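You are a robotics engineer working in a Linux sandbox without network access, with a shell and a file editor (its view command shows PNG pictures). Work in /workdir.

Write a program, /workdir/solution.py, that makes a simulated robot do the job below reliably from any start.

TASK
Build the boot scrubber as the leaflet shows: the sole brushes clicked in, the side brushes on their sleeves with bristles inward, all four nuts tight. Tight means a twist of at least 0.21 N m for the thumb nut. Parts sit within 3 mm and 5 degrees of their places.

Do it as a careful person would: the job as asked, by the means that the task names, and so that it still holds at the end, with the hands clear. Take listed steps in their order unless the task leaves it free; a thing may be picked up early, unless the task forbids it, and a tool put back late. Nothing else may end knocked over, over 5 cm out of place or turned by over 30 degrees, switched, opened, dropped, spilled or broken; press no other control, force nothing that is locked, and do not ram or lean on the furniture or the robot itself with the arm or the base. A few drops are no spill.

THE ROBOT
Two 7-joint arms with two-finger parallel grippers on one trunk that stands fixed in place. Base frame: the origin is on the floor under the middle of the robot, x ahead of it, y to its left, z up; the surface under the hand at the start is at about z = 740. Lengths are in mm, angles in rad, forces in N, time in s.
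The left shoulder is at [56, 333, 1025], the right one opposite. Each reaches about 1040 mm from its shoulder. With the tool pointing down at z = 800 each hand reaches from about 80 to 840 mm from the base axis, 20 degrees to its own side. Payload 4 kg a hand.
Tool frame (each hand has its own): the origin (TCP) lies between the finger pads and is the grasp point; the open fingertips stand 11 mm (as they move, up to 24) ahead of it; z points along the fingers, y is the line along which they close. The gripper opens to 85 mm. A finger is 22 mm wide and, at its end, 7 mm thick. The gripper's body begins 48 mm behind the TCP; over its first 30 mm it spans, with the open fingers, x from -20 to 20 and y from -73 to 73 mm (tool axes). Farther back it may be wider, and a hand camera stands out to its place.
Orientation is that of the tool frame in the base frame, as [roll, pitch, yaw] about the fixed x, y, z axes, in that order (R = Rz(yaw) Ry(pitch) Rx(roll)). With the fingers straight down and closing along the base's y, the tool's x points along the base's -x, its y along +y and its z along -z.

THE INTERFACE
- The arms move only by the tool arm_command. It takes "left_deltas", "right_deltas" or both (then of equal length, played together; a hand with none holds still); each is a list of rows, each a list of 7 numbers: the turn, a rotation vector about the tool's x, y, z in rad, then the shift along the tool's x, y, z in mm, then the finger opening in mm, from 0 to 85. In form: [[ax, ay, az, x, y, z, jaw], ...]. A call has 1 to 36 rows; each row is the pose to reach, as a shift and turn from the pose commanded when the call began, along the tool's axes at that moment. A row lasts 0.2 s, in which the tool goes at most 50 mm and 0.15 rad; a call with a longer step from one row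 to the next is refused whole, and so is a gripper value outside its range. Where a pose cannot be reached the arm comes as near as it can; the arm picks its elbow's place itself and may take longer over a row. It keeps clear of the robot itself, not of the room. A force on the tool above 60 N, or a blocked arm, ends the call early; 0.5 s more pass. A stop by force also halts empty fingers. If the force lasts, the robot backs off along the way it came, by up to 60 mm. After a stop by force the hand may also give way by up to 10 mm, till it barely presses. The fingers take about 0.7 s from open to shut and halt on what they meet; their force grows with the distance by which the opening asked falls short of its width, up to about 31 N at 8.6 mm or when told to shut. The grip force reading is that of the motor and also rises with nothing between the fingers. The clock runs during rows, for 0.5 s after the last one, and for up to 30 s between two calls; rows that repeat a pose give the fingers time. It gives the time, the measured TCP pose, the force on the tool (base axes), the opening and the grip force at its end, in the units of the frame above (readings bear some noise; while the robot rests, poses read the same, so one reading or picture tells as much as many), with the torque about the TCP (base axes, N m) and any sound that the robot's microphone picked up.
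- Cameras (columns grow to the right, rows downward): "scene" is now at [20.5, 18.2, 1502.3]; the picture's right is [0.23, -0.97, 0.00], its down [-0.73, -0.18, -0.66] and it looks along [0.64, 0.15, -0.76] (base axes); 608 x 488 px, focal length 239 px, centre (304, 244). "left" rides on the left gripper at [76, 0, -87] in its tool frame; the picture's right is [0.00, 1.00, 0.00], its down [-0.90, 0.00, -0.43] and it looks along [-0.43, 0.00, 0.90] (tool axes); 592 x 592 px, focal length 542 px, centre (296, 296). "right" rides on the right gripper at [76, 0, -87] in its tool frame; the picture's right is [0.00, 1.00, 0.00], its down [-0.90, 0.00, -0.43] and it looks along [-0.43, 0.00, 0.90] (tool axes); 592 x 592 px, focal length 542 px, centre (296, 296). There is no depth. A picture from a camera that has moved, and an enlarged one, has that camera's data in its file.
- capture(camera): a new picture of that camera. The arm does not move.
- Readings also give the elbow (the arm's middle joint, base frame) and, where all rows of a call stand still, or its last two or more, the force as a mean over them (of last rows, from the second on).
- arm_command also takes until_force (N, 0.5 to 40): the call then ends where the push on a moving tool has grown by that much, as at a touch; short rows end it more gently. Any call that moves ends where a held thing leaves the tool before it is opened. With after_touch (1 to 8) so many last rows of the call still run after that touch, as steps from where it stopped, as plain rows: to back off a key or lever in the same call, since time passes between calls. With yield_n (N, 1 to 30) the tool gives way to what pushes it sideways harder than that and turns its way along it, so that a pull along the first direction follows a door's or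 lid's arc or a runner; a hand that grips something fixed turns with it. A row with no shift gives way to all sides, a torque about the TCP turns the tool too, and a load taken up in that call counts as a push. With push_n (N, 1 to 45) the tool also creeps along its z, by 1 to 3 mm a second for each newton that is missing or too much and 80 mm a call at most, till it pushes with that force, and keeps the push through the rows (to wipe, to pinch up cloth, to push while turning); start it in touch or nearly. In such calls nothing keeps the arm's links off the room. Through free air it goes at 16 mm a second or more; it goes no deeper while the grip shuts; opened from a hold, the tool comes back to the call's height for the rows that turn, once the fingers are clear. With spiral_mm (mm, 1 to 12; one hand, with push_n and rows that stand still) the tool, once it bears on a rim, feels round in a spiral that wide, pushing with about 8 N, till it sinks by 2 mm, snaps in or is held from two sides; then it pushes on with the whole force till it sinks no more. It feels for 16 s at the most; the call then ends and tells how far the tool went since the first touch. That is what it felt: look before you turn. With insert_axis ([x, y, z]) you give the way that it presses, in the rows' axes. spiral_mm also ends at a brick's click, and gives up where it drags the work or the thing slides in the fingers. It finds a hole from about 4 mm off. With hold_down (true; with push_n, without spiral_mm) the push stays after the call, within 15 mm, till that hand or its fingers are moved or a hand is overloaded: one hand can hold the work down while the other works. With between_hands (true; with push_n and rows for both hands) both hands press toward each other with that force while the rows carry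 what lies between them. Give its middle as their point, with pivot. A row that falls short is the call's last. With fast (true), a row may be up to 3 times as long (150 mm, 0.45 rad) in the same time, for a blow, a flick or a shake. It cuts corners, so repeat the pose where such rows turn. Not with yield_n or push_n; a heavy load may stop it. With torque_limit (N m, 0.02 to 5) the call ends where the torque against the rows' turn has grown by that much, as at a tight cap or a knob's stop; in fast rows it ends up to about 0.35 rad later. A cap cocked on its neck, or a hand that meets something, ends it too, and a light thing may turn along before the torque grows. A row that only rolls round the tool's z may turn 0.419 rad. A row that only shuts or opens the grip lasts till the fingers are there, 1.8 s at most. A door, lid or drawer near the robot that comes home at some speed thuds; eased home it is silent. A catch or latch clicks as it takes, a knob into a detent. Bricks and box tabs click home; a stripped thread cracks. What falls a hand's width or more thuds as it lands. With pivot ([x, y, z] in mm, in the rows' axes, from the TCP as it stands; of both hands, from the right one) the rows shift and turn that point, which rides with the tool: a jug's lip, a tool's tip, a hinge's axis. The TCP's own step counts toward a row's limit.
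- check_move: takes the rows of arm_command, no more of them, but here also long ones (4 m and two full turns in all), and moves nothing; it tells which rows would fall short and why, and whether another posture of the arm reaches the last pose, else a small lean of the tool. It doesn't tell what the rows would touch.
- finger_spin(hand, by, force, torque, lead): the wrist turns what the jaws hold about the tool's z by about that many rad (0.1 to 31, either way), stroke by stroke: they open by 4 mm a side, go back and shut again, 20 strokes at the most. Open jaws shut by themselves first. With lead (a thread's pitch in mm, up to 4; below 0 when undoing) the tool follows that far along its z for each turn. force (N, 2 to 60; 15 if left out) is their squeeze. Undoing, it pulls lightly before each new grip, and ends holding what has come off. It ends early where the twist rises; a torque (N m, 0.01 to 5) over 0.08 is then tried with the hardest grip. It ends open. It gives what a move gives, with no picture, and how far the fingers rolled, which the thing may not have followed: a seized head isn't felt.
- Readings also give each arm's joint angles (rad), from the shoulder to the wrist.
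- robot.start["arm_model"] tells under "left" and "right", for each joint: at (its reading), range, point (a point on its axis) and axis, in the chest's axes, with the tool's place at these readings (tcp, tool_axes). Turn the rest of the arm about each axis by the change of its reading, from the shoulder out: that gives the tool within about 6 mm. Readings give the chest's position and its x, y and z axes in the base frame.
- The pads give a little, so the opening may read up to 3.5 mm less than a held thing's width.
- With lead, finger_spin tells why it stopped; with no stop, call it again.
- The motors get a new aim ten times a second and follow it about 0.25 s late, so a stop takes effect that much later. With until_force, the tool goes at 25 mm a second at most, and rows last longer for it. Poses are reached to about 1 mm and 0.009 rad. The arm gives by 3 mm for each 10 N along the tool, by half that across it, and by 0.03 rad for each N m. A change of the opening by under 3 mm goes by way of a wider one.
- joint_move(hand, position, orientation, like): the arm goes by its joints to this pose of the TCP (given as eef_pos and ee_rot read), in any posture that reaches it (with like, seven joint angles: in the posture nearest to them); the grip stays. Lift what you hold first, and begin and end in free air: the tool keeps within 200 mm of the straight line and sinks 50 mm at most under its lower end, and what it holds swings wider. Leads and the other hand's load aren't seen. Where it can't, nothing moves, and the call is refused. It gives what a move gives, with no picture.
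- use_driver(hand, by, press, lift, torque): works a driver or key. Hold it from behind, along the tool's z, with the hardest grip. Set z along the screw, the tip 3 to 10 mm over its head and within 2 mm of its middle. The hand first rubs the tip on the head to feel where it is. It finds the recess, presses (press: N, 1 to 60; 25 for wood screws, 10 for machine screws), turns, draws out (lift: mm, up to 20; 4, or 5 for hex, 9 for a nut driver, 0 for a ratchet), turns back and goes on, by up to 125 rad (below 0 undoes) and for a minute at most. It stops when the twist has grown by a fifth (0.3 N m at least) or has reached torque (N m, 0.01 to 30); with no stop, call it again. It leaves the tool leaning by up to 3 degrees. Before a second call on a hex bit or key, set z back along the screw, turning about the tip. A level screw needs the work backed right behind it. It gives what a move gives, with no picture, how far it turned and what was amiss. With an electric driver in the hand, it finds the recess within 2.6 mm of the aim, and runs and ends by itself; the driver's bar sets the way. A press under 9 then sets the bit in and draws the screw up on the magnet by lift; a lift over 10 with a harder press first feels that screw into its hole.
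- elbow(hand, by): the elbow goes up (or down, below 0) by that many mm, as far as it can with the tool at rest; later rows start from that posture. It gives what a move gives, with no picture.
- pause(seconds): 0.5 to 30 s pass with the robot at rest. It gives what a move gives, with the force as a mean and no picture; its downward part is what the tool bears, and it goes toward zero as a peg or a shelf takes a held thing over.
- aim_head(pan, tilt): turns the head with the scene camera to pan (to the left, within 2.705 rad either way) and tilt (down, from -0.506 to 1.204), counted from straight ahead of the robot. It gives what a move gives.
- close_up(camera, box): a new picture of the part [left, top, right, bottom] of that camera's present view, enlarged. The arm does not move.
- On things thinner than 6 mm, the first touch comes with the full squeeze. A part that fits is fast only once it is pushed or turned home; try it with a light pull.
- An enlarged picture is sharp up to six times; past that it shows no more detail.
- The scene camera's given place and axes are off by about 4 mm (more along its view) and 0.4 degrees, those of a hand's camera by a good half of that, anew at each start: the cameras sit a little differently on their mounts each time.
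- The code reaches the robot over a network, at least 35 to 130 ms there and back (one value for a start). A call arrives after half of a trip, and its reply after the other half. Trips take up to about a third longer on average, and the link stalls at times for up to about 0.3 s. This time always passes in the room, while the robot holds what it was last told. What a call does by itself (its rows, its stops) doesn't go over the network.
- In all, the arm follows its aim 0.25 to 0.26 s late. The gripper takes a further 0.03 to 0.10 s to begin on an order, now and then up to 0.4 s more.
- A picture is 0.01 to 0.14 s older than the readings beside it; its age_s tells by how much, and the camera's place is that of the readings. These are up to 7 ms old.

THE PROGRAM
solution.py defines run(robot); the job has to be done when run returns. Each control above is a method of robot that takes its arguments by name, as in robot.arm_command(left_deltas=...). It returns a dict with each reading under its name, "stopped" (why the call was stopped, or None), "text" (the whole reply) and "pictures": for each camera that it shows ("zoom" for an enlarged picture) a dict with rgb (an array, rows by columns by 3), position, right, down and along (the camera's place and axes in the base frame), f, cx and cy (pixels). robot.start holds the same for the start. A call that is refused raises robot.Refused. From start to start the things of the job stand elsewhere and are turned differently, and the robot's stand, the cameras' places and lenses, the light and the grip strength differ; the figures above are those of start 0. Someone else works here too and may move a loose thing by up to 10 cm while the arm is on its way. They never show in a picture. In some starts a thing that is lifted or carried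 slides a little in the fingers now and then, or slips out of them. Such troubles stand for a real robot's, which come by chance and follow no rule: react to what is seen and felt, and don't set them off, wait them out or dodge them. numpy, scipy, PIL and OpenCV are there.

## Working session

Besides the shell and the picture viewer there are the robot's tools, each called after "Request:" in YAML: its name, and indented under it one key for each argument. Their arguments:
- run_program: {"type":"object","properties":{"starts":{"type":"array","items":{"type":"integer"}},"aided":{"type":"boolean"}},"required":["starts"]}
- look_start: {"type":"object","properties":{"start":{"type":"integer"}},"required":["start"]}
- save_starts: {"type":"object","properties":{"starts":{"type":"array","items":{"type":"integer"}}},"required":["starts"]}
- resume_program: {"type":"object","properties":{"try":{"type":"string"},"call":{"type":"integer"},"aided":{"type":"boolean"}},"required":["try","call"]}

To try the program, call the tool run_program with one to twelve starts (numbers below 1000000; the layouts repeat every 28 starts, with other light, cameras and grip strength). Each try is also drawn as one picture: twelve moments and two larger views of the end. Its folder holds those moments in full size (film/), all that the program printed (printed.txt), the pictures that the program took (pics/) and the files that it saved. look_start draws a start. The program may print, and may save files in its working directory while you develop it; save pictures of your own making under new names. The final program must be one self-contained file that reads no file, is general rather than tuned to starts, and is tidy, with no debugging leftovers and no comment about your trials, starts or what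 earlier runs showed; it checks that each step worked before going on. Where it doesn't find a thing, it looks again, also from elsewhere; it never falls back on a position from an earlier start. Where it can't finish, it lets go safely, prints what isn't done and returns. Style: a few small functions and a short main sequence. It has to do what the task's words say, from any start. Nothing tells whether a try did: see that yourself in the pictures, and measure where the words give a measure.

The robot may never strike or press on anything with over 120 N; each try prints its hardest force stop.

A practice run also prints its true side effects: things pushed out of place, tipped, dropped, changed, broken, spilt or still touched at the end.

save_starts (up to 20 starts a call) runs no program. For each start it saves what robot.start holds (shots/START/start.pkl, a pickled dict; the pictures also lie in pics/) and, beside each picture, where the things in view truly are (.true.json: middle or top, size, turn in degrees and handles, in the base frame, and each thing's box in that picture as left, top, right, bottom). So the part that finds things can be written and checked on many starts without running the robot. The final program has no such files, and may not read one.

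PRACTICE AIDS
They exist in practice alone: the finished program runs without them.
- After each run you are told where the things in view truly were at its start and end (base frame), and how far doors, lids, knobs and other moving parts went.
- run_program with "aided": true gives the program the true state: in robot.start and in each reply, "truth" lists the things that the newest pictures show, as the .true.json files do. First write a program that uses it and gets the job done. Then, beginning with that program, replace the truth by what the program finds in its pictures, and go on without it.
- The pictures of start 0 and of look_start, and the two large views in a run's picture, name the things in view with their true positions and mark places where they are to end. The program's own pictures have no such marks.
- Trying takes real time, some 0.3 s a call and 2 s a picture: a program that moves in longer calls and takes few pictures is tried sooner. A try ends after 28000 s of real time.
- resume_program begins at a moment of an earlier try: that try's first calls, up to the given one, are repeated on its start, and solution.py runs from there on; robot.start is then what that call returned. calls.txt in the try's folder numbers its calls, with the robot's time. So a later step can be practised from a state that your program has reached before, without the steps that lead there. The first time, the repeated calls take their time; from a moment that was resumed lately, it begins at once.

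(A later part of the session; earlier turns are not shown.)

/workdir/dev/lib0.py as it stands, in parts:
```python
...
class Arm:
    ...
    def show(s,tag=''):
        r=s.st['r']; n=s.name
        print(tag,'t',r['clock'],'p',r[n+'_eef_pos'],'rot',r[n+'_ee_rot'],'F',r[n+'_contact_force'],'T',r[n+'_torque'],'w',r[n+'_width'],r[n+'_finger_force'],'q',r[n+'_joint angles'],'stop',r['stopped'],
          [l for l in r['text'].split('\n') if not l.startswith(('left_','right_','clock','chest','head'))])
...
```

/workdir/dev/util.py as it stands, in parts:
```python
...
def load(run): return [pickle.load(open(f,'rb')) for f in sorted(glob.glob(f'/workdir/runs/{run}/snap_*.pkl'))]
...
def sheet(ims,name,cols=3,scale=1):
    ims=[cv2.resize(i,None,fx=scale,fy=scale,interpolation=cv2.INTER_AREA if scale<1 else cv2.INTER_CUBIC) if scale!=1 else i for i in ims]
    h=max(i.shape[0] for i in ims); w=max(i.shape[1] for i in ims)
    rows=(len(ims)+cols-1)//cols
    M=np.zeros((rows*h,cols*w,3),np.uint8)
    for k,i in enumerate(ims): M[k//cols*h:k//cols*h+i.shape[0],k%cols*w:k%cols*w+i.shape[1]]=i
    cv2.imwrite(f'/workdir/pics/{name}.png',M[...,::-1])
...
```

View /workdir/pics/a.png

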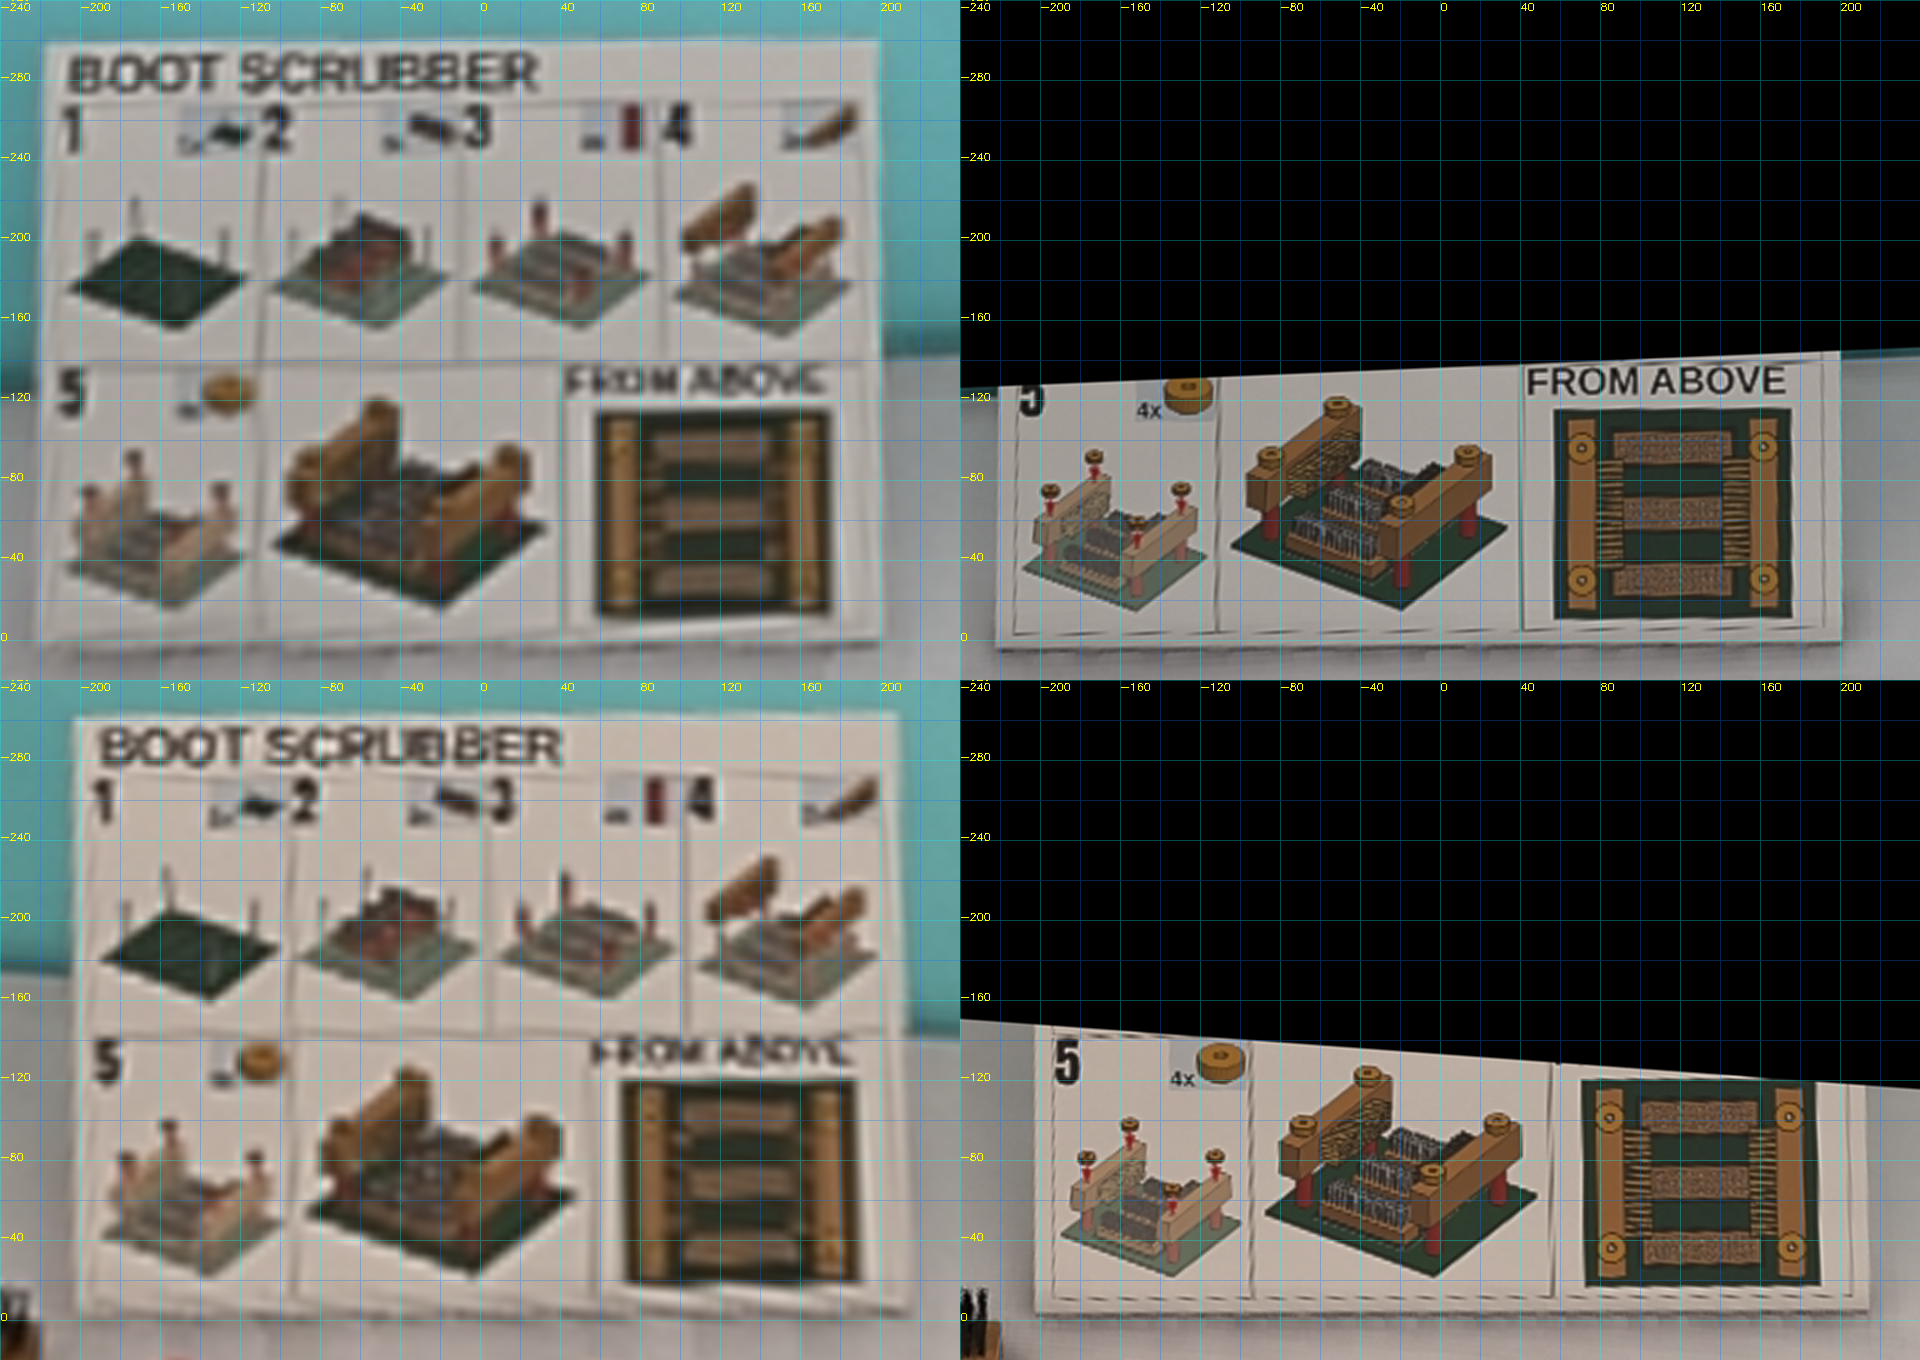

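```bash
cd /workdir/dev && cat > p1_geom.py <<'E'
"""Builds the boot scrubber: sole brushes, sleeves, side brushes, thumb nuts. Lengths in mm, angles in rad."""
from dataclasses import dataclass, field
from itertools import product

import cv2
import numpy as np
from scipy.optimize import least_squares
from scipy.spatial.transform import Rotation

PI = np.pi
TABLE = 740.0
UPPER_ARM, FOREARM, HAND = 420.9, 314.4, 309.5


class Trouble(Exception):
    """A step did not work out."""


# ---------------------------------------------------------------- geometry

def frame(shift=(0, 0, 0), turn=(0, 0, 0)):
    pose = np.eye(4)
    pose[:3, :3] = cv2.Rodrigues(np.array(turn, float))[0]
    pose[:3, 3] = shift
    return pose


def flat(x, y, z, yaw=0.0):
    return frame((x, y, z), (0, 0, yaw))


def apply(pose, points):
    return np.asarray(points, float) @ pose[:3, :3].T + pose[:3, 3]


def raised(pose, height):
    return flat(0, 0, height) @ pose


def distance(pose, other):
    return np.linalg.norm(pose[:3, 3] - other[:3, 3])


def unit(vector):
    return vector / (np.linalg.norm(vector) + 1e-9)


def wrap(angle):
    return (angle + PI) % (2 * PI) - PI


def tool_pose(point, heading, lean=(0, 0)):
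    """Fingers down, the camera looking toward the heading, then leaned about the tool's x and y."""
    return flat(*point, heading) @ np.diag([-1.0, 1, -1, 1]) @ frame(turn=(*lean, 0))


def heading_and_lean(pose):
    """The inverse of tool_pose."""
    up = -pose[:3, 2]
    swing = unit(np.cross([0, 0, 1], up)) * np.arccos(np.clip(up[2], -1, 1))
    level = frame(turn=-swing) @ pose
    return np.arctan2(-level[0, 1], level[1, 1]), (level[:3, :3].T @ swing)[:2]


def prism(outline, low, high):
    """A convex solid, given as points round its foot and its top."""
    return np.array([[*point, z] for z in (low, high) for point in outline], float)


def box(length, width, low, high, x=0, y=0):
    corners = np.array([[1, 1], [-1, 1], [-1, -1], [1, -1], [1, 1]]) * [length / 2, width / 2] + [x, y]
    sides = [np.linspace(a, b, int(np.linalg.norm(b - a) / 9) + 1, endpoint=False)
             for a, b in zip(corners, corners[1:])]
    return prism(np.vstack(sides), low, high)


def cylinder(diameter, low, high, x=0, y=0):
    angles = np.linspace(0, 2 * PI, 36, endpoint=False)
    return prism(np.c_[np.cos(angles), np.sin(angles)] * diameter / 2 + [x, y], low, high)


def grown(solid, margin):
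    middle, half = solid.mean(0), np.ptp(solid, axis=0) / 2 + 1e-6
    return middle + (solid - middle) * np.maximum(1 + margin / half, 0)


def filled(solid):
    """Points all through a solid."""
    middle, size = solid.mean(0), np.ptp(solid, axis=0)
    layers = product(np.linspace(1, 0.2, int(min(size[:2]) / 20) + 1), np.linspace(-1, 1, int(size[2] / 14) + 2))
    return np.vstack([middle + (solid[:len(solid) // 2] - middle) * [across, across, up] for across, up in layers])
E
cat > p2_things.py <<'E'


# ---------------------------------------------------------------- the things

@dataclass(eq=False)
class Kind:
    name: str
    count: int
    body: np.ndarray
    colour: str
    marks: list = field(default_factory=list)      # (points, colour) that tell it from other things
    lines: list = field(default_factory=list)      # (solid, colour within, colour without): further outlines
    bristles: list = field(default_factory=list)
    bulk: list = field(default_factory=list)       # further solids to keep clear of
    rests: list = field(default_factory=lambda: [np.eye(4)])
    round: bool = False
    grip_width: float = 0
    grip_height: float = 0                         # of the fingertips over its foot
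    travel: float = 0                              # from the first touch of its place down to its seat

    def __post_init__(self):
        self.solids = [self.body, *self.bristles, *self.bulk]
        self.cloud = np.vstack([filled(solid) for solid in self.solids])


@dataclass(eq=False)
class Thing:
    kind: Kind
    pose: np.ndarray

    @property
    def cloud(self):
        return apply(self.pose, self.kind.cloud)


POSTS = list(product((-92, 92), (-66, 66)))
PLATE = Kind("plate", 1, box(240, 210, 0, 7), "green",
             bulk=[box(130, 174, 9, 15)] + [cylinder(8, 9, 119, x, y) for x, y in POSTS])
BOARD = Kind("peg board", 1, box(250, 70, 0, 8), "wood", bulk=[box(195, 8, 8, 24)])
LEAFLET = Kind("leaflet", 1, box(118, 103, 0, 0, 128, 64.5), "ink", bulk=[box(420, 297, -15, 0, 0, 148)],
               marks=[(box(108, 90, 0, 0, 128, 64.5)[:13:3] * [0, 1, 1] + [x, 0, 0], "ink") for x in ()] +
                     [(box(40, 33, 0, 0, 128, 64.5) * [1, 0, 1] + [0, y, 0], "green") for y in (48, 81)] +
                     [(box(1, 70, 0, 0, x, 64.5), "wood") for x in (83, 173)],
               rests=[frame(turn=(1.1, 0, 0))])
SOLE = Kind("sole brush", 3, box(120, 32, 0, 20), "wood", bristles=[box(112, 28, 20, 45)],
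            marks=[(box(96, 12, 32, 38), "dark")], grip_width=32, grip_height=10, travel=7)
SLEEVE = Kind("sleeve", 4, cylinder(20, 0, 50), "red", round=True,
              rests=[np.eye(4), frame((-25, 0, 10), (0, PI / 2, 0))], grip_width=20, grip_height=36, travel=110)
SIDE = Kind("side brush", 2, box(190, 28, 0, 44, y=-14), "wood", bristles=[box(108, 28, 6, 38, y=14)],
            marks=[(box(90, 10, 20, 30, y=14), "ink"), (box(180, 18, 44, 44, y=-14), "wood")],
            lines=[(box(190, 28, 44, 44, y=-14), "wood", "any")] +
                  [(cylinder(10, 44, 44, x, -14), "any", "wood") for x in (-66, 66)],
            grip_width=56, grip_height=25, travel=60)
NUT = Kind("nut", 4, cylinder(30, 0, 16), "yellow", round=True, grip_width=30, grip_height=4, travel=8.5)
E
cat > p3_vision.py <<'E'


# ---------------------------------------------------------------- seeing

def camera_pose(picture):
    pose = np.eye(4)
    pose[:3] = np.column_stack([picture[key] for key in ("right", "down", "along", "position")])
    return pose


class View:
    """A white-balanced picture, sorted into colours, with its camera."""

    def __init__(self, picture, pose):
        self.pose, self.f = pose, picture["f"]
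        self.centre = np.array([picture["cx"], picture["cy"]]) - 0.5
        pixels = picture["rgb"][::4, ::4].reshape(-1, 3).astype(float)
        greys = pixels[np.ptp(pixels, axis=1) <= 0.3 * pixels.max(1)]
        white = np.median(greys[greys.sum(1) >= np.percentile(greys.sum(1), 70)], axis=0)
        self.rgb = (picture["rgb"] / (white + 1)).astype(np.float32)
        hue, saturation, value = cv2.split(cv2.cvtColor(cv2.GaussianBlur(self.rgb, (0, 0), 0.7), cv2.COLOR_RGB2HSV))
        warm = (hue > 15) & (hue < 62) & (saturation > 0.3) & (value > 0.2)
        self.colours = {
            "any": value >= 0,
            "dark": value < 0.28,
            "ink": (saturation > 0.22) | (value < 0.4),
            "green": (hue > 85) & (hue < 168) & (saturation > 0.13) & (value > 0.08) & (value < 0.8),
            "red": ((hue < 14) | (hue > 345)) & (saturation > 0.4) & (value > 0.15),
            "wood": warm,
            "yellow": warm & (hue + 30 * saturation > 55.5),
        }
        self.hidden = np.zeros(value.shape, np.uint8)

    def project(self, points):
        local = (points - self.pose[:3, 3]) @ self.pose[:3, :3]
        return self.centre + self.f * local[..., :2] / np.maximum(local[..., 2:], 20)

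    def read(self, mask, points, beyond=False):
        """The mask's value where the points show."""
        padded = np.pad(mask, 1, constant_values=beyond)
        pixel = np.clip(self.project(points) + 1.5, 0, np.array(mask.shape[::-1]) + 1).astype(int)
        return padded[pixel[..., 1], pixel[..., 0]]

    def shade(self, mask, solids):
        for solid in solids:
            cv2.fillConvexPoly(mask, cv2.convexHull(self.project(solid).round().astype(np.int32)), 1)
        return mask


def sample(image, pixels):
    return cv2.remap(image.astype(np.float32), pixels.astype(np.float32), None, cv2.INTER_LINEAR)


def silhouette(view, solid):
    """Points of a solid along its outline in the picture, and the outline's outward normals there."""
    pixels = view.project(solid)
    start = cv2.convexHull(pixels.astype(np.float32), returnPoints=False)[:, 0]
    end = np.roll(start, -1)
    steps = pixels[end] - pixels[start]
    lengths = np.linalg.norm(steps, axis=1) + 1e-9
    ends = np.cumsum(lengths)
    along = np.linspace(0, ends[-1], int(np.clip(ends[-1] / 5, 30, 300)), endpoint=False)
    side = np.searchsorted(ends, along, "right")
    share = ((ends[side] - along) / lengths[side])[:, None]
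    return share * solid[start[side]] + (1 - share) * solid[end[side]], (steps / lengths[:, None])[side, ::-1] * [1, -1]


def find_edges(view, pixels, normals, within, without, reach):
    """For each pixel, how far along its normal one colour gives way to the other (NaN if nowhere near)."""
    offsets = np.arange(-reach - 4, reach + 4.1, 0.5)
    lines = pixels[:, None] + offsets[:, None] * normals[:, None]
    inner, outer = sample(within, lines), sample(without, lines)
    rgb = sum(sample(view.rgb, lines + aside * normals[:, None, ::-1] * [1, -1]) for aside in (-1, 0, 1)) / 3
    strength = (np.linalg.norm(rgb[:, 9:-7] - rgb[:, 7:-9], axis=2) * np.exp(-0.5 * (offsets[8:-8] / (reach + 1)) ** 2)
                * np.minimum(inner[:, 3:-13], inner[:, 1:-15]) * np.minimum(outer[:, 13:-3], outer[:, 15:-1]))
    best = strength.argmax(1) + 8
    slopes = np.diff(rgb[np.arange(len(pixels))[:, None], best[:, None] + np.arange(-4, 5)], axis=1)
    weights = np.maximum((slopes * slopes[:, 2:6].sum(1, keepdims=True)).sum(2), 0) ** 2 + 1e-15
    found = offsets[best] + weights @ np.arange(-1.75, 2, 0.5) / weights.sum(1)
    return np.where(strength.max(1) > 0.025, found, np.nan)


def match_outline(view, kind, pose, reach):
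    """The kind's outline points that should show, with their normals and the pixels of the edges near them."""
    colours, matches = view.colours, []
    reach = int(2 + reach * view.f / distance(pose, view.pose))
    covered = view.shade(view.hidden.copy(), [apply(pose, solid) for solid in kind.bristles])
    outlines = [(kind.body, colours[kind.colour], ~colours[kind.colour] & ~colours["dark"], covered)]
    outlines += [(solid, colours[within], colours[without], view.hidden) for solid, within, without in kind.lines]
    for solid, within, without, hidden in outlines:
        points, normals = silhouette(view, apply(pose, solid))
        pixels = view.project(points)
        pixels += find_edges(view, pixels, normals, within, without, reach)[:, None] * normals
        matches.append(np.c_[apply(np.linalg.inv(pose), points), normals, pixels][view.read(hidden, points, 1) == 0])
    return np.vstack(matches)


def misses(view, pose, matches):
    """In pixels, how far each outline point lies from its edge; large where it has none."""
    gaps = ((view.project(apply(pose, matches[:, :3])) - matches[:, 5:]) * matches[:, 3:5]).sum(1)
    return np.nan_to_num(gaps, nan=50)


def fit_outline(views, kind, place, spread, reach):
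    """Finds the numbers, each about 0 give or take its spread, for which place(numbers) fits the pictures.

    Returns that pose and the share of the outline that bears it out in the worst picture.
    """
    scaled = np.zeros(len(spread))
    for narrowed in reach * np.array([1, 0.6, 0.3, 0.12, 0.05]):
        pose = place(scaled * spread)
        matches = [match_outline(view, kind, pose, narrowed) for view in views]

        def residuals(trial):
            moved = place(trial * spread)
            return np.concatenate([*(misses(view, moved, found) for view, found in zip(views, matches)), trial])

        scaled = least_squares(residuals, scaled, loss="cauchy", f_scale=0.6 + narrowed, x_scale="jac", max_nfev=12).x
    pose = place(scaled * spread)
    close = [abs(misses(view, pose, found)) < 1 + 0.4 * view.f / distance(pose, view.pose)
             for view, found in zip(views, matches)]
    return pose, min(hits.sum() / max(len(hits), 12) for hits in close)


def refine(views, thing, reach=8.0, rise=0.01):
    """Fits a thing that rests on the table, or on something up to about `rise` high."""
    def place(n):
        return flat(*thing.pose[:3, 3] + n[:3], n[3]) @ flat(*-thing.pose[:3, 3]) @ thing.pose

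    return fit_outline(views, thing.kind, place, np.array([20, 20, rise, 0.2]), reach)


def candidates(view, kind, area):
    """Poses within the area (two corners) at which the kind's colours show, the likeliest first."""
    margin = np.clip(np.ptp(kind.body, axis=0).max() / 30, 3.5, 8)
    grid = np.mgrid[area[0][0]:area[1][0]:margin, area[0][1]:area[1][1]:margin, TABLE:TABLE + 1].reshape(3, -1).T
    own = view.colours[kind.colour] | (view.colours["dark"] if kind.bristles else False)
    probes = [(points, view.colours[colour]) for points, colour in kind.marks] + [(grown(kind.body, -margin), own)]
    if kind is SOLE:
        probes.append((grown(kind.body, -1), view.colours["wood"]))
    ranked = []
    for rest in kind.rests:
        upright = kind.round and rest[2, 2] > 0.9
        spots = grid[view.read(own, grid + apply(rest, kind.body.mean(0)))]
        for yaw in [0] if upright else np.arange(0, 2 * PI, 0.2 if kind.round else 0.09):
            pose, left, score = flat(0, 0, 0, yaw) @ rest, spots, np.ones(len(spots))
            for points, mask in probes[:len(kind.marks) + 1]:
                score = score * view.read(mask, left[:, None] + apply(pose, points[::len(points) // 24 + 1])).mean(1)
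                left, score = left[score > 0.5], score[score > 0.5]
            around = 1 - view.read(own, left[:, None] + apply(pose, grown(kind.body, margin)), True).mean(1)
            ranked += [(value, spot, pose) for value, spot in zip(score ** 2 * around, left) if value > 0.12]
    return [flat(*spot) @ pose for _, spot, pose in sorted(ranked, key=lambda entry: -entry[0])]


def detect(view, kind, area):
    """Things of a kind in a picture, the surest first."""
    tried, found = [], []
    for pose in candidates(view, kind, area):
        middle = apply(pose, kind.body.mean(0))
        if len(tried) < 2 * kind.count + 3 and all(np.linalg.norm(middle - other) > 0.45 * np.ptp(kind.body, axis=0).max() for other in tried):
            tried.append(middle)
            pose, support = refine([view], Thing(kind, pose))
            found.append((support, Thing(kind, pose)))
    return sorted(found, key=lambda entry: -entry[0])


def survey_view(robot):
    """One sharp picture of the whole table, pieced together from close-ups of the scene camera."""
    whole, scale = robot.capture(camera="scene")["pictures"]["scene"], 2.6
    mosaic = {key: whole[key] * scale for key in ("f", "cx", "cy")}
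    mosaic["rgb"] = cv2.resize(whole["rgb"], None, fx=scale, fy=scale, interpolation=cv2.INTER_CUBIC)
    view = View(whole, camera_pose(whole))
    for y in (420, -420, 0):
        corners = view.project(np.array([(x, y + side, z) for x, z in ((270, TABLE), (980, 850)) for side in (-280, 280)]))
        corners = corners.clip(0, whole["rgb"].shape[1::-1])
        part = robot.close_up(camera="scene", box=[*map(int, corners.min(0)), *map(int, corners.max(0))])["pictures"]["zoom"]
        zoom = mosaic["f"] / part["f"]
        shift = [mosaic[key] - 0.5 - zoom * (part[key] - 0.5) for key in ("cx", "cy")]
        cv2.warpAffine(part["rgb"], np.c_[np.eye(2) * zoom, shift], mosaic["rgb"].shape[1::-1], mosaic["rgb"],
                       borderMode=cv2.BORDER_TRANSPARENT)
    return View(mosaic, view.pose)
E
mv p3_arm.py p4_arm.py
cat > tv.py <<'E'
from util import load,sheet
import time,sys
exec(''.join(open(f).read() for f in('p1_geom.py','p2_things.py','p3_vision.py')))
np.set_printoptions(precision=2,suppress=True,linewidth=170)
class Fake:
    def __init__(s,S): s.S=S; s.i=0
    def capture(s,camera): return {'pictures':{'scene':s.S[0]['pic']}}
    def close_up(s,camera,box):
        s.i+=1; return {'pictures':{'zoom':s.S[[0,1,3,2][s.i]]['pic']}}
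NAMES={'plate':'scrubber plate','leaflet':'leaflet','sole brush':'sole brush','sleeve':'spacer sleeve','side brush':'side brush','nut':'thumb nut','peg board':'x'}
def draw(im,view,th,col):
    for s in [th.kind.body]+th.kind.bristles:
        cv2.polylines(im,[cv2.convexHull((view.project(apply(th.pose,s))*16).astype(np.int32))],True,col,1,cv2.LINE_AA,4)
if __name__=='__main__':
  ims=[]
  for st in (4,7,13,17,20,26):
    S=load(f'008_start{st}'); view=survey_view(Fake(S)); im=(view.rgb*200).clip(0,255).astype(np.uint8).copy()
    for kind in (PLATE,LEAFLET,BOARD,SIDE,SOLE,SLEEVE,NUT):
        t0=time.time(); F=detect(view,kind,((250,-720),(1000,720))); out=[]
        for sup,th in F:
            c=apply(th.pose,(0,0,25) if kind is SLEEVE else (0,0,0))
            if kind is LEAFLET: c=c+96*unit(th.pose[:3,1]*[1,1,0])
            T=[t for s in S for t in s['truth'] if t['name']==NAMES[kind.name]]
            e=min([np.hypot(*(c-t['centre'])[:2]) for t in T],default=-1)
            out.append(f'{sup:.2f}/{e:.0f}'); draw(im,view,th,(0,0,255) if sup>0.5 else (255,0,255))
        print(st,kind.name,f'{time.time()-t0:.1f}s',' '.join(out))
    b=view.project(np.array([[950,0,900],[300,0,740.]]))[:,1].astype(int); ims.append(im[max(b[0],0):b[1],250:1330])
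  sheet(ims,'a',2,0.9)
E
python tv.py
```

```text
4 plate 1.0s 0.70/4 0.16/120 0.15/117 0.14/99
4 leaflet 2.2s 0.98/8
4 peg board 0.8s 0.66/-1 0.44/-1 0.35/-1 0.24/-1 0.24/-1
4 side brush 1.8s 0.98/9 0.98/7 0.39/441 0.33/575 0.28/584
4 sole brush 1.6s 1.00/6 1.00/5 0.92/4 0.00/646 0.00/312 0.00/398 0.00/419 0.00/451 0.00/447
4 sleeve 0.9s 1.00/5 1.00/5 1.00/5 1.00/6 1.00/14 1.00/14 1.00/17 1.00/15
4 nut 0.9s 0.97/8 0.97/8 0.93/9 0.90/8 0.90/9 0.83/9 0.57/244 0.53/211 0.47/244 0.43/220
7 plate 0.7s 0.72/7 0.16/118 0.15/114
7 leaflet 2.4s 
7 peg board 0.8s 0.74/-1 0.50/-1 0.33/-1 0.26/-1 0.21/-1
7 side brush 1.4s 0.98/7 0.97/6 0.27/561 0.26/572
7 sole brush 1.4s 0.96/4 0.94/4 0.92/2 0.00/213 0.00/321 0.00/975 0.00/849 0.00/216 0.00/705
7 sleeve 0.8s 1.00/4 1.00/3 1.00/4 0.97/3 0.83/18 0.77/19 0.70/20
7 nut 0.6s 0.93/7 0.87/7 0.87/7 0.83/7 0.80/8
13 plate 0.8s 0.93/10 0.29/110 0.28/123
13 leaflet 2.5s 
13 peg board 0.7s 0.54/-1 0.37/-1 0.34/-1 0.26/-1 0.14/-1
13 side brush 1.2s 1.00/12 0.90/11 0.60/601
13 sole brush 1.4s 1.00/12 1.00/11 0.96/11 0.00/783 0.00/723 0.00/370 0.00/740 0.00/250 0.00/323
13 sleeve 0.7s 1.00/11 1.00/13 1.00/11 1.00/11 1.00/18 0.83/21 0.80/19
13 nut 0.4s 1.00/11 1.00/12 1.00/11 0.97/12
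17 plate 0.8s 1.00/4 0.29/116 0.28/124 0.16/107
17 leaflet 2.4s 
17 peg board 0.9s 0.69/-1 0.38/-1 0.32/-1 0.27/-1 0.26/-1
17 side brush 1.4s 1.00/5 0.99/4 0.42/595 0.38/607
17 sole brush 1.5s 1.00/5 1.00/5 1.00/7 0.00/893 0.00/467 0.00/368 0.00/932 0.00/336 0.00/800
17 sleeve 1.0s 1.00/5 1.00/6 1.00/20 1.00/7 1.00/19 1.00/7 1.00/20 0.97/18 0.97/18
17 nut 0.4s 1.00/3 0.97/3 0.97/4 0.93/3
20 plate 0.7s 0.76/9 0.29/115 0.25/109
20 leaflet 1.8s 
20 peg board 0.8s 0.63/-1 0.38/-1 0.37/-1 0.31/-1 0.25/-1
20 side brush 1.1s 0.99/6 0.99/5 0.39/616
20 sole brush 1.8s 1.00/9 0.95/10 0.86/8 0.00/367 0.00/236 0.00/361 0.00/822 0.00/335 0.00/895
20 sleeve 0.9s 1.00/10 1.00/7 1.00/18 0.97/10 0.93/10 0.93/22 0.80/15 0.77/21
20 nut 1.1s 1.00/7 1.00/7 0.97/6 0.93/6 0.93/7 0.93/7 0.37/221 0.37/193 0.27/249 0.23/210 0.23/269
26 plate 0.6s 0.68/5 0.25/128
26 leaflet 1.7s 0.98/8
26 peg board 0.6s 0.72/-1 0.37/-1 0.35/-1 0.33/-1 0.24/-1
26 side brush 1.4s 0.98/10 0.98/9 0.51/582 0.46/316
26 sole brush 1.4s 1.00/4 0.96/5 0.00/277 0.00/641 0.00/594 0.00/407 0.00/441 0.00/524 0.00/381
26 sleeve 0.8s 1.00/2 1.00/5 1.00/2 1.00/17 1.00/7 0.87/21 0.70/15
26 nut 0.5s 0.97/8 0.97/8 0.93/9 0.90/9 0.80/9
```

View /workdir/pics/a.png

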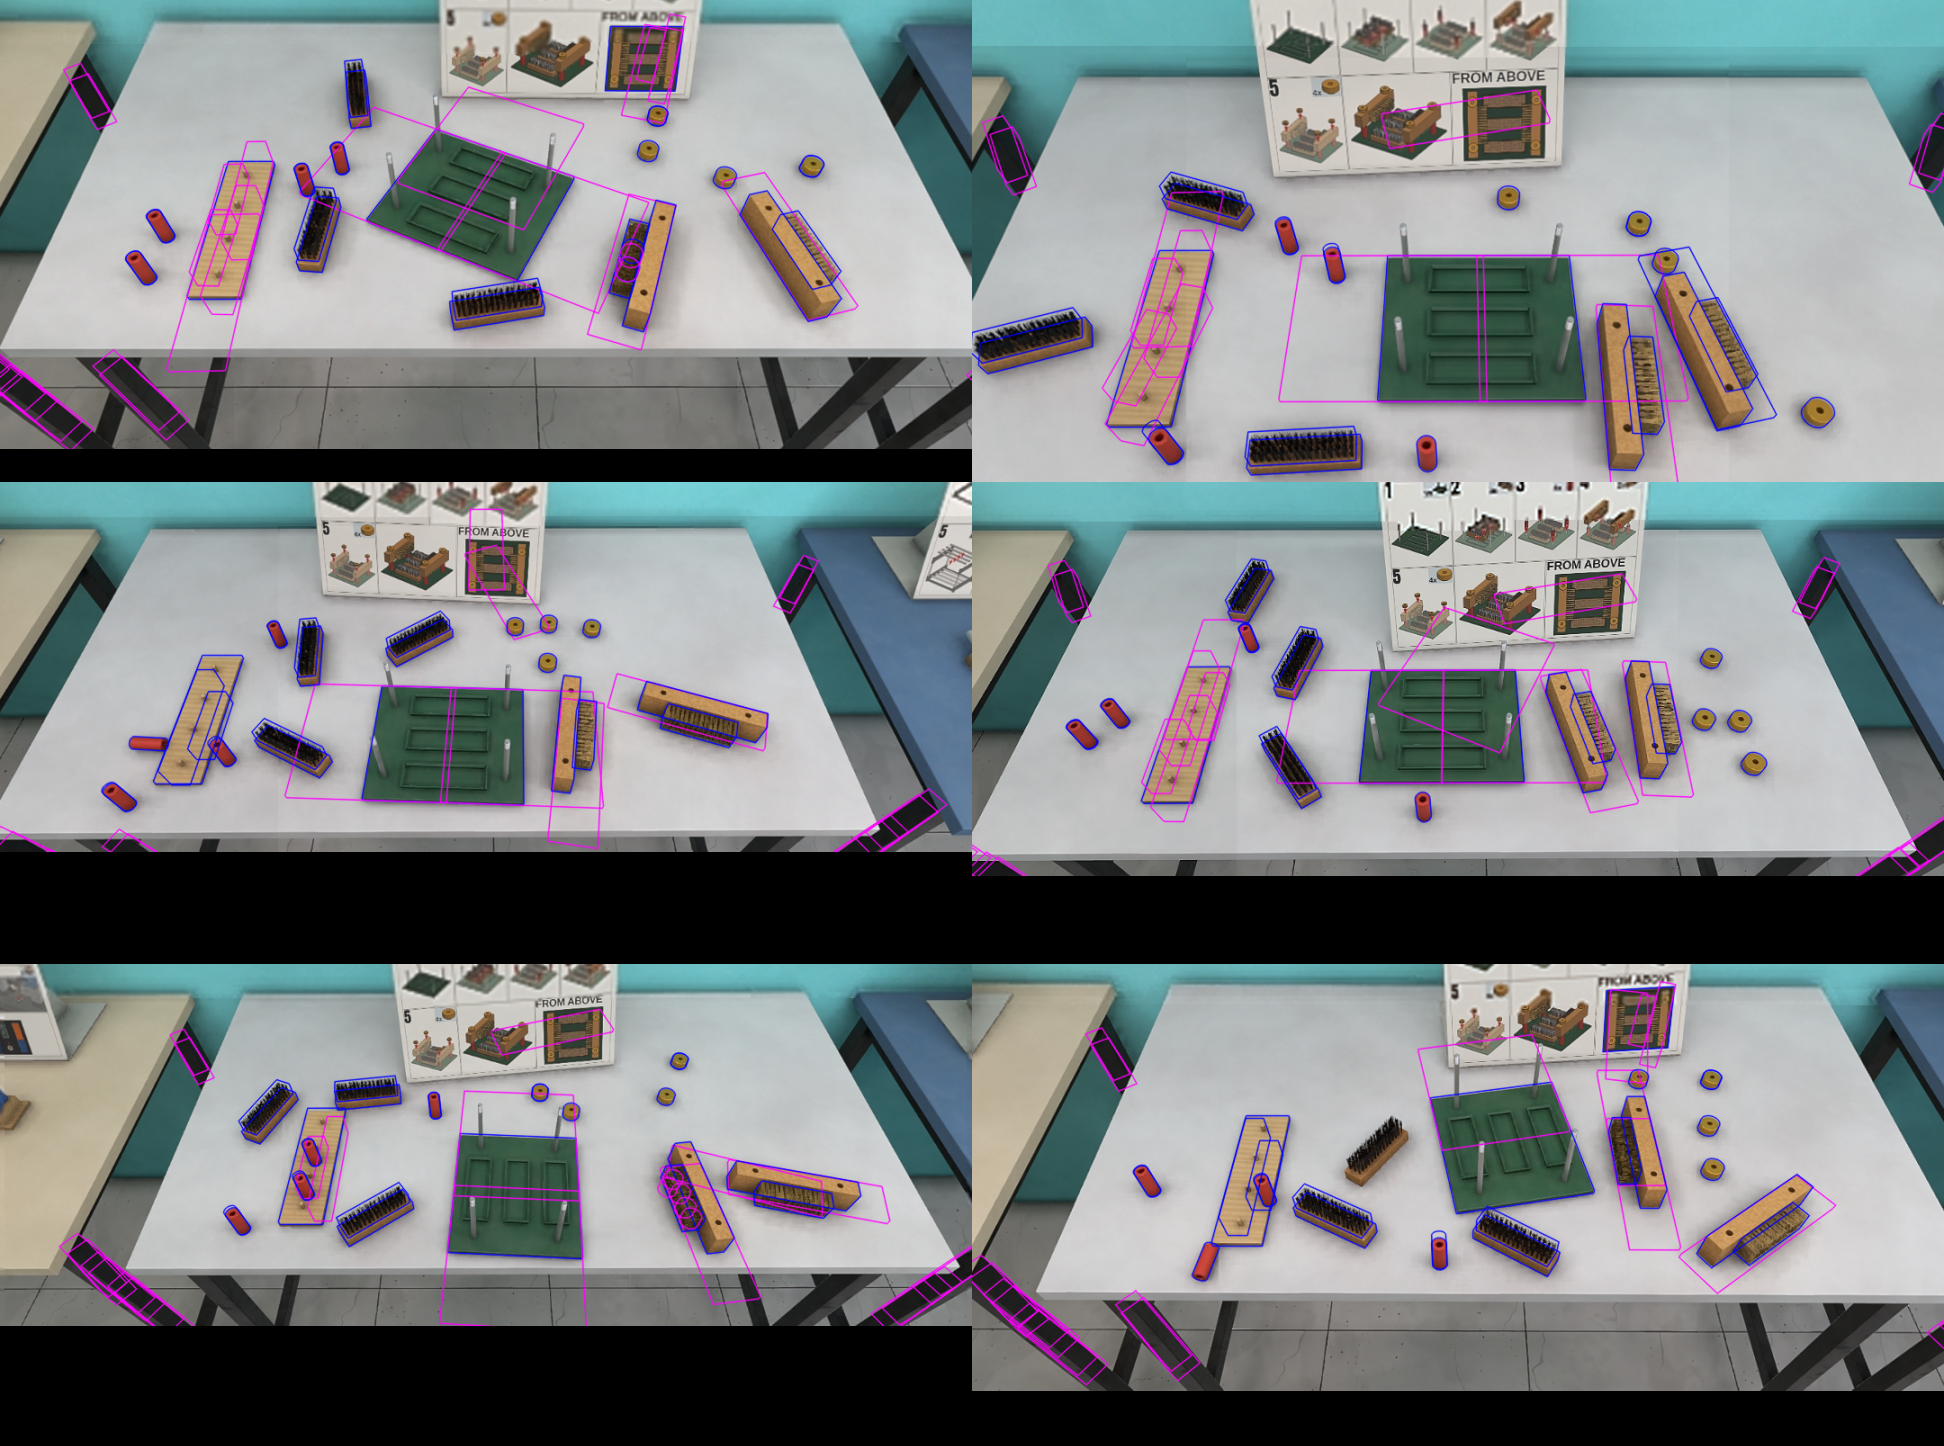

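```bash
cd /workdir/dev && cat > p2_things.py <<'E'


# ---------------------------------------------------------------- the things

@dataclass(eq=False)
class Kind:
    name: str
    body: np.ndarray
    colour: str
    marks: list = field(default_factory=list)      # (points, colour) that tell it from other things
    faces: list = field(default_factory=list)      # (outline on its top or foot, colour within, colour without)
    bristles: list = field(default_factory=list)
    bulk: list = field(default_factory=list)       # further solids to keep clear of
    rests: list = field(default_factory=lambda: [np.eye(4)])
    round: bool = False
    grip_width: float = 0
    grip_height: float = 0                         # of the fingertips over its foot
    travel: float = 0                              # from the first touch of its place down to its seat

    def __post_init__(self):
        self.solids = [self.body, *self.bristles, *self.bulk]
        self.cloud = np.vstack([filled(solid) for solid in self.solids])
        self.size = np.ptp(self.body, axis=0).max()


@dataclass(eq=False)
class Thing:
    kind: Kind
    pose: np.ndarray

    @property
    def cloud(self):
        return apply(self.pose, self.kind.cloud)

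    @property
    def middle(self):
        return apply(self.pose, self.kind.body.mean(0))


def holes(diameter, height, colour, spots=((0, 0),)):
    return [(cylinder(diameter, z, z, *spot), "any", colour) for z in (0, height) for spot in spots]


POSTS = list(product((-92, 92), (-66, 66)))
PLATE = Kind("plate", box(240, 210, 0, 7), "green",
             bulk=[box(130, 174, 9, 15)] + [cylinder(8, 9, 119, x, y) for x, y in POSTS])
BOARD = Kind("peg board", box(250, 70, 0, 8), "wood", bulk=[box(195, 8, 8, 24)])
# The leaflet is known by its dark picture of the scrubber from above.
LEAFLET = Kind("leaflet", box(118, 103, 0, 0, 128, 64.5), "ink", bulk=[box(420, 297, -15, 0, 0, 148)],
               marks=[(np.vstack([box(36, 1, 0, 0, 128, y) for y in (48, 81)]), "green"),
                      (np.vstack([box(1, 70, 0, 0, x, 64.5) for x in (83, 173)]), "wood")],
               rests=[frame(turn=(1.1, 0, 0))])
SOLE = Kind("sole brush", box(120, 32, 0, 20), "wood", bristles=[box(112, 28, 20, 45)],
            marks=[(box(96, 12, 32, 38), "dark")], grip_width=32, grip_height=10, travel=7)
SLEEVE = Kind("sleeve", cylinder(20, 0, 50), "red", faces=holes(10, 50, "red"), round=True,
              rests=[np.eye(4), frame((-25, 0, 10), (0, PI / 2, 0))], grip_width=20, grip_height=36, travel=110)
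SIDE = Kind("side brush", box(190, 28, 0, 44, y=-14), "wood", bristles=[box(108, 28, 6, 38, y=14)],
            marks=[(box(90, 10, 20, 30, y=14), "ink"), (box(180, 18, 44, 44, y=-14), "wood")],
            faces=[(box(190, 28, 44, 44, y=-14), "wood", "any"), *holes(10, 44, "wood", ((-66, -14), (66, -14)))],
            grip_width=56, grip_height=25, travel=60)
NUT = Kind("nut", cylinder(29.6, 0, 16), "yellow", faces=holes(8.6, 16, "yellow"), round=True,
           grip_width=30, grip_height=4, travel=8.5)
E
python - <<'E'
s=open('p3_vision.py').read()
a=s.index('def match_outline'); b=s.index('def survey_view')
s=s[:a]+'''def match_outline(view, kind, pose, reach):
    """The kind's outline points that should show, with their normals and the pixels of the edges near them."""
    colours, matches = view.colours, []
    reach = int(2 + reach * view.f / distance(pose, view.pose))
    covered = view.shade(view.hidden.copy(), [apply(pose, solid) for solid in kind.bristles])
    outlines = [(kind.body, colours[kind.colour], ~colours[kind.colour] & ~colours["dark"], covered)]
    for face, within, without in kind.faces:
        if unit(view.pose[:3, 3] - apply(pose, face.mean(0))) @ pose[:3, 2] * (1 if face[0, 2] else -1) > 0.4:
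            outlines.append((face, colours[within], colours[without], view.hidden))
    for solid, within, without, hidden in outlines:
        points, normals = silhouette(view, apply(pose, solid))
        pixels = view.project(points)
        pixels += find_edges(view, pixels, normals, within, without, reach)[:, None] * normals
        matches.append(np.c_[apply(np.linalg.inv(pose), points), normals, pixels][view.read(hidden, points, 1) == 0])
    return np.vstack(matches)


def misses(view, pose, matches):
    """In pixels, how far each outline point lies from its edge; large where it has none."""
    gaps = ((view.project(apply(pose, matches[:, :3])) - matches[:, 5:]) * matches[:, 3:5]).sum(1)
    return np.nan_to_num(gaps, nan=50)


def fit_outline(views, kind, place, spread, reach):
    """Finds the numbers, each about 0 give or take its spread, for which the pose place(numbers, view) fits.

    Also returns the share of the outline that bears them out, in the worst of the views.
    """
    def gaps(scaled):
        return [misses(view, place(scaled * spread, view), found) for view, found in zip(views, matches)]

    best = np.zeros(len(spread))
    for near in reach * np.array([1, 0.6, 0.3, 0.12, 0.05]):
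        matches = [match_outline(view, kind, place(best * spread, view), near) for view in views]
        best = least_squares(lambda scaled: np.concatenate([*gaps(scaled), scaled]), best,
                             loss="cauchy", f_scale=0.6 + near, x_scale="jac", max_nfev=12).x
    hits = [abs(gap) < 1 + 0.4 * view.f / distance(place(best * spread, view), view.pose)
            for view, gap in zip(views, gaps(best))]
    return best * spread, min(hit.sum() / max(len(hit), 12) for hit in hits)


def refine(views, thing, reach=8.0, rise=0.01):
    """The better pose of a thing that rests about `rise` or less above or below it, and how well that fits."""
    def place(numbers, _=None):
        return flat(*thing.pose[:3, 3] + numbers[:3], numbers[3]) @ flat(*-thing.pose[:3, 3]) @ thing.pose

    numbers, support = fit_outline(views, thing.kind, place, np.array([reach, reach, rise, reach / 50]), reach)
    return place(numbers), support


def candidates(view, kind, rest, area):
    """Poses within the area (two corners) at which the kind's colours show, the likeliest first."""
    margin = np.clip(kind.size / 30, 3.5, 8)
    own = view.colours[kind.colour] | (view.colours["dark"] if kind.bristles else False)
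    probes = [(points, view.colours[colour]) for points, colour in kind.marks] + [(grown(kind.body, -margin), own)]
    grid = np.mgrid[area[0][0]:area[1][0]:margin, area[0][1]:area[1][1]:margin, TABLE:TABLE + 1].reshape(3, -1).T
    grid = grid[view.read(own, grid + [0, 0, apply(rest, kind.body.mean(0))[2]])]
    ranked = []
    for yaw in [0] if kind.round and rest[2, 2] > 0.9 else np.arange(0, 2 * PI, 0.2 if kind.round else 0.09):
        pose = flat(0, 0, 0, yaw) @ rest
        spots, score = grid - apply(pose, kind.body.mean(0)) * [1, 1, 0], np.ones(len(grid))
        for points, mask in probes:
            score = score * view.read(mask, spots[:, None] + apply(pose, points[::len(points) // 24 + 1])).mean(1)
            spots, score = spots[score > 0.5], score[score > 0.5]
        alone = 1 - view.read(own, spots[:, None] + apply(pose, grown(kind.body, margin)), True).mean(1)
        coloured = view.read(view.colours[kind.colour], spots[:, None] + apply(pose, grown(kind.body, -2))).mean(1)
        ranks = score ** 2 * alone * np.minimum(4 * coloured, 1)
        ranked += [(rank, spot, pose) for rank, spot in zip(ranks, spots) if rank > 0.12]
    return [Thing(kind, flat(*spot) @ pose) for _, spot, pose in sorted(ranked, key=lambda entry: -entry[0])]


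def apart(things, limit):
    """The first so many of the things that don't overlap an earlier one."""
    kept = []
    for thing in things:
        gaps = [np.linalg.norm(thing.middle - other.middle) for other in kept]
        if len(kept) < limit and min(gaps, default=np.inf) > min(0.6 * thing.kind.size, 29):
            kept.append(thing)
    return kept


def detect(view, kind, area, count, allowed=lambda thing: True):
    """Up to so many things of a kind in a picture, the surest first."""
    fits = []
    for rest in kind.rests:
        for thing in apart(filter(allowed, candidates(view, kind, rest, area)), 2 * count + 3):
            fits.append(refine([view], thing, rise=1.5))
    fits.sort(key=lambda fit: -fit[1])
    DEBUG[:] = fits
    return apart([Thing(kind, pose) for pose, support in fits if support > 0.62], count)
DEBUG = []


'''+s[b:]
open('p3_vision.py','w').write(s)
s=open('tv.py').read()
s=s.replace("F=detect(view,kind,((250,-720),(1000,720))); out=[]","F=detect(view,kind,((250,-720),(1050,720)),{SIDE:2,SOLE:3,SLEEVE:4,NUT:4}.get(kind,1)); out=[]").replace("for sup,th in F:","for pose,sup in DEBUG:\n            th=Thing(kind,pose); sel=any(f.pose is pose for f in F)").replace("out.append(f'{sup:.2f}/{e:.0f}'); draw(im,view,th,(0,0,255) if sup>0.5 else (255,0,255))","out.append(f'{sup:.2f}/{e:.0f}'+'*'*sel+'L'*int(pose[2,2]<.3)); sel and draw(im,view,th,(0,0,255))")
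open('tv.py','w').write(s)
E
python tv.py
```

```text
4 plate 2.3s 0.97/6* 0.52/21 0.50/47 0.35/33 0.34/33
4 leaflet 3.3s 0.98/9*
4 peg board 1.8s 0.99/-1* 0.78/-1 0.59/-1 0.49/-1 0.48/-1
4 side brush 5.2s 0.99/3* 0.98/3* 0.62/567 0.44/398 0.43/575 0.42/578 0.39/441
4 sole brush 2.9s 1.00/6* 1.00/5* 0.92/4* 0.92/5 0.67/21 0.56/13
4 sleeve 2.7s 1.00/5* 1.00/5* 1.00/7* 0.98/6* 0.55/14L 0.42/5L 0.42/5L 0.42/6L
4 nut 2.6s 0.97/9* 0.97/9* 0.95/9* 0.88/11* 0.43/264 0.40/205 0.38/246 0.30/222
7 plate 2.2s 0.99/11* 0.55/27 0.53/31 0.36/33 0.33/53
7 leaflet 4.6s 0.99/8*
7 peg board 2.1s 0.87/-1* 0.71/-1 0.67/-1 0.51/-1 0.50/-1
7 side brush 5.1s 1.00/9* 0.99/9* 0.60/39 0.53/554 0.48/566 0.41/570 0.26/562
7 sole brush 3.3s 0.97/3* 0.96/4* 0.94/5* 0.70/1 0.57/21 0.57/18 0.50/29 0.49/34 0.47/35
7 sleeve 2.4s 1.00/4* 1.00/3* 1.00/3* 1.00/3* 0.47/9L 0.47/11L 0.45/7L
7 nut 1.3s 0.95/7* 0.88/7* 0.85/6* 0.80/8*
13 plate 2.2s 0.96/9* 0.61/38 0.53/13 0.34/29 0.34/46
13 leaflet 4.4s 0.98/15*
13 peg board 1.9s 0.89/-1* 0.88/-1 0.68/-1 0.65/-1 0.46/-1
13 side brush 5.5s 0.99/9* 0.90/10* 0.58/602 0.57/600 0.47/588 0.44/23 0.30/615
13 sole brush 3.2s 1.00/12* 1.00/11* 0.96/11* 0.80/13 0.60/12 0.55/38 0.52/18 0.46/39
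13 sleeve 2.5s 1.00/13* 1.00/11* 1.00/11* 0.68/13*L 0.65/19L 0.48/12L 0.48/13L
13 nut 1.3s 0.98/11* 0.98/13* 0.90/12* 0.88/12*
17 plate 2.4s 1.00/4* 0.57/27 0.53/23 0.36/30 0.35/38
17 leaflet 4.7s 1.00/16* 0.17/260
17 peg board 2.0s 0.86/-1* 0.68/-1 0.67/-1 0.58/-1 0.51/-1
17 side brush 4.6s 1.00/4* 0.99/4* 0.57/569 0.38/584 0.36/583 0.28/612 0.28/599
17 sole brush 2.9s 1.00/5* 1.00/5* 1.00/7* 1.00/7 1.00/5 0.64/26 0.50/23 0.48/36 0.45/23
17 sleeve 2.4s 1.00/5* 1.00/7* 1.00/7* 0.98/6* 0.45/7L 0.43/6L 0.42/8L 0.42/8L
17 nut 1.2s 0.95/5* 0.93/4* 0.90/4* 0.85/4*
20 plate 1.7s 0.99/13* 0.47/48 0.38/63 0.38/45 0.15/37
20 leaflet 3.2s 0.96/3*
20 peg board 2.1s 0.97/-1* 0.65/-1 0.47/-1 0.44/-1 0.21/-1
20 side brush 5.1s 0.99/11* 0.61/34 0.58/29 0.47/614 0.43/617 0.43/27 0.41/613
20 sole brush 2.8s 1.00/9* 0.90/10* 0.90/8* 0.52/21 0.48/26 0.48/37 0.48/37
20 sleeve 2.5s 1.00/10* 1.00/7* 0.97/10* 0.97/10* 0.47/9L 0.45/13L 0.43/8L 0.43/13L
20 nut 2.7s 1.00/6* 1.00/6* 0.93/5* 0.92/6* 0.53/261 0.40/250 0.37/188 0.33/203 0.33/225
26 plate 2.1s 0.97/9* 0.44/39 0.41/29 0.35/54 0.34/73
26 leaflet 2.7s 0.96/12*
26 peg board 1.2s 0.94/-1* 0.55/-1 0.53/-1 0.52/-1 0.52/-1
26 side brush 3.9s 0.99/4* 0.98/3* 0.59/40 0.57/581 0.56/585 0.52/319 0.43/584
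26 sole brush 2.3s 1.00/4* 0.96/5* 0.96/4* 0.52/23 0.50/28 0.48/34 0.46/35 0.46/31
26 sleeve 2.0s 1.00/5* 1.00/2* 1.00/6* 0.73/2*L 0.57/16L 0.45/10L 0.45/6L
26 nut 1.1s 0.95/9* 0.95/11* 0.92/9* 0.88/10*
```

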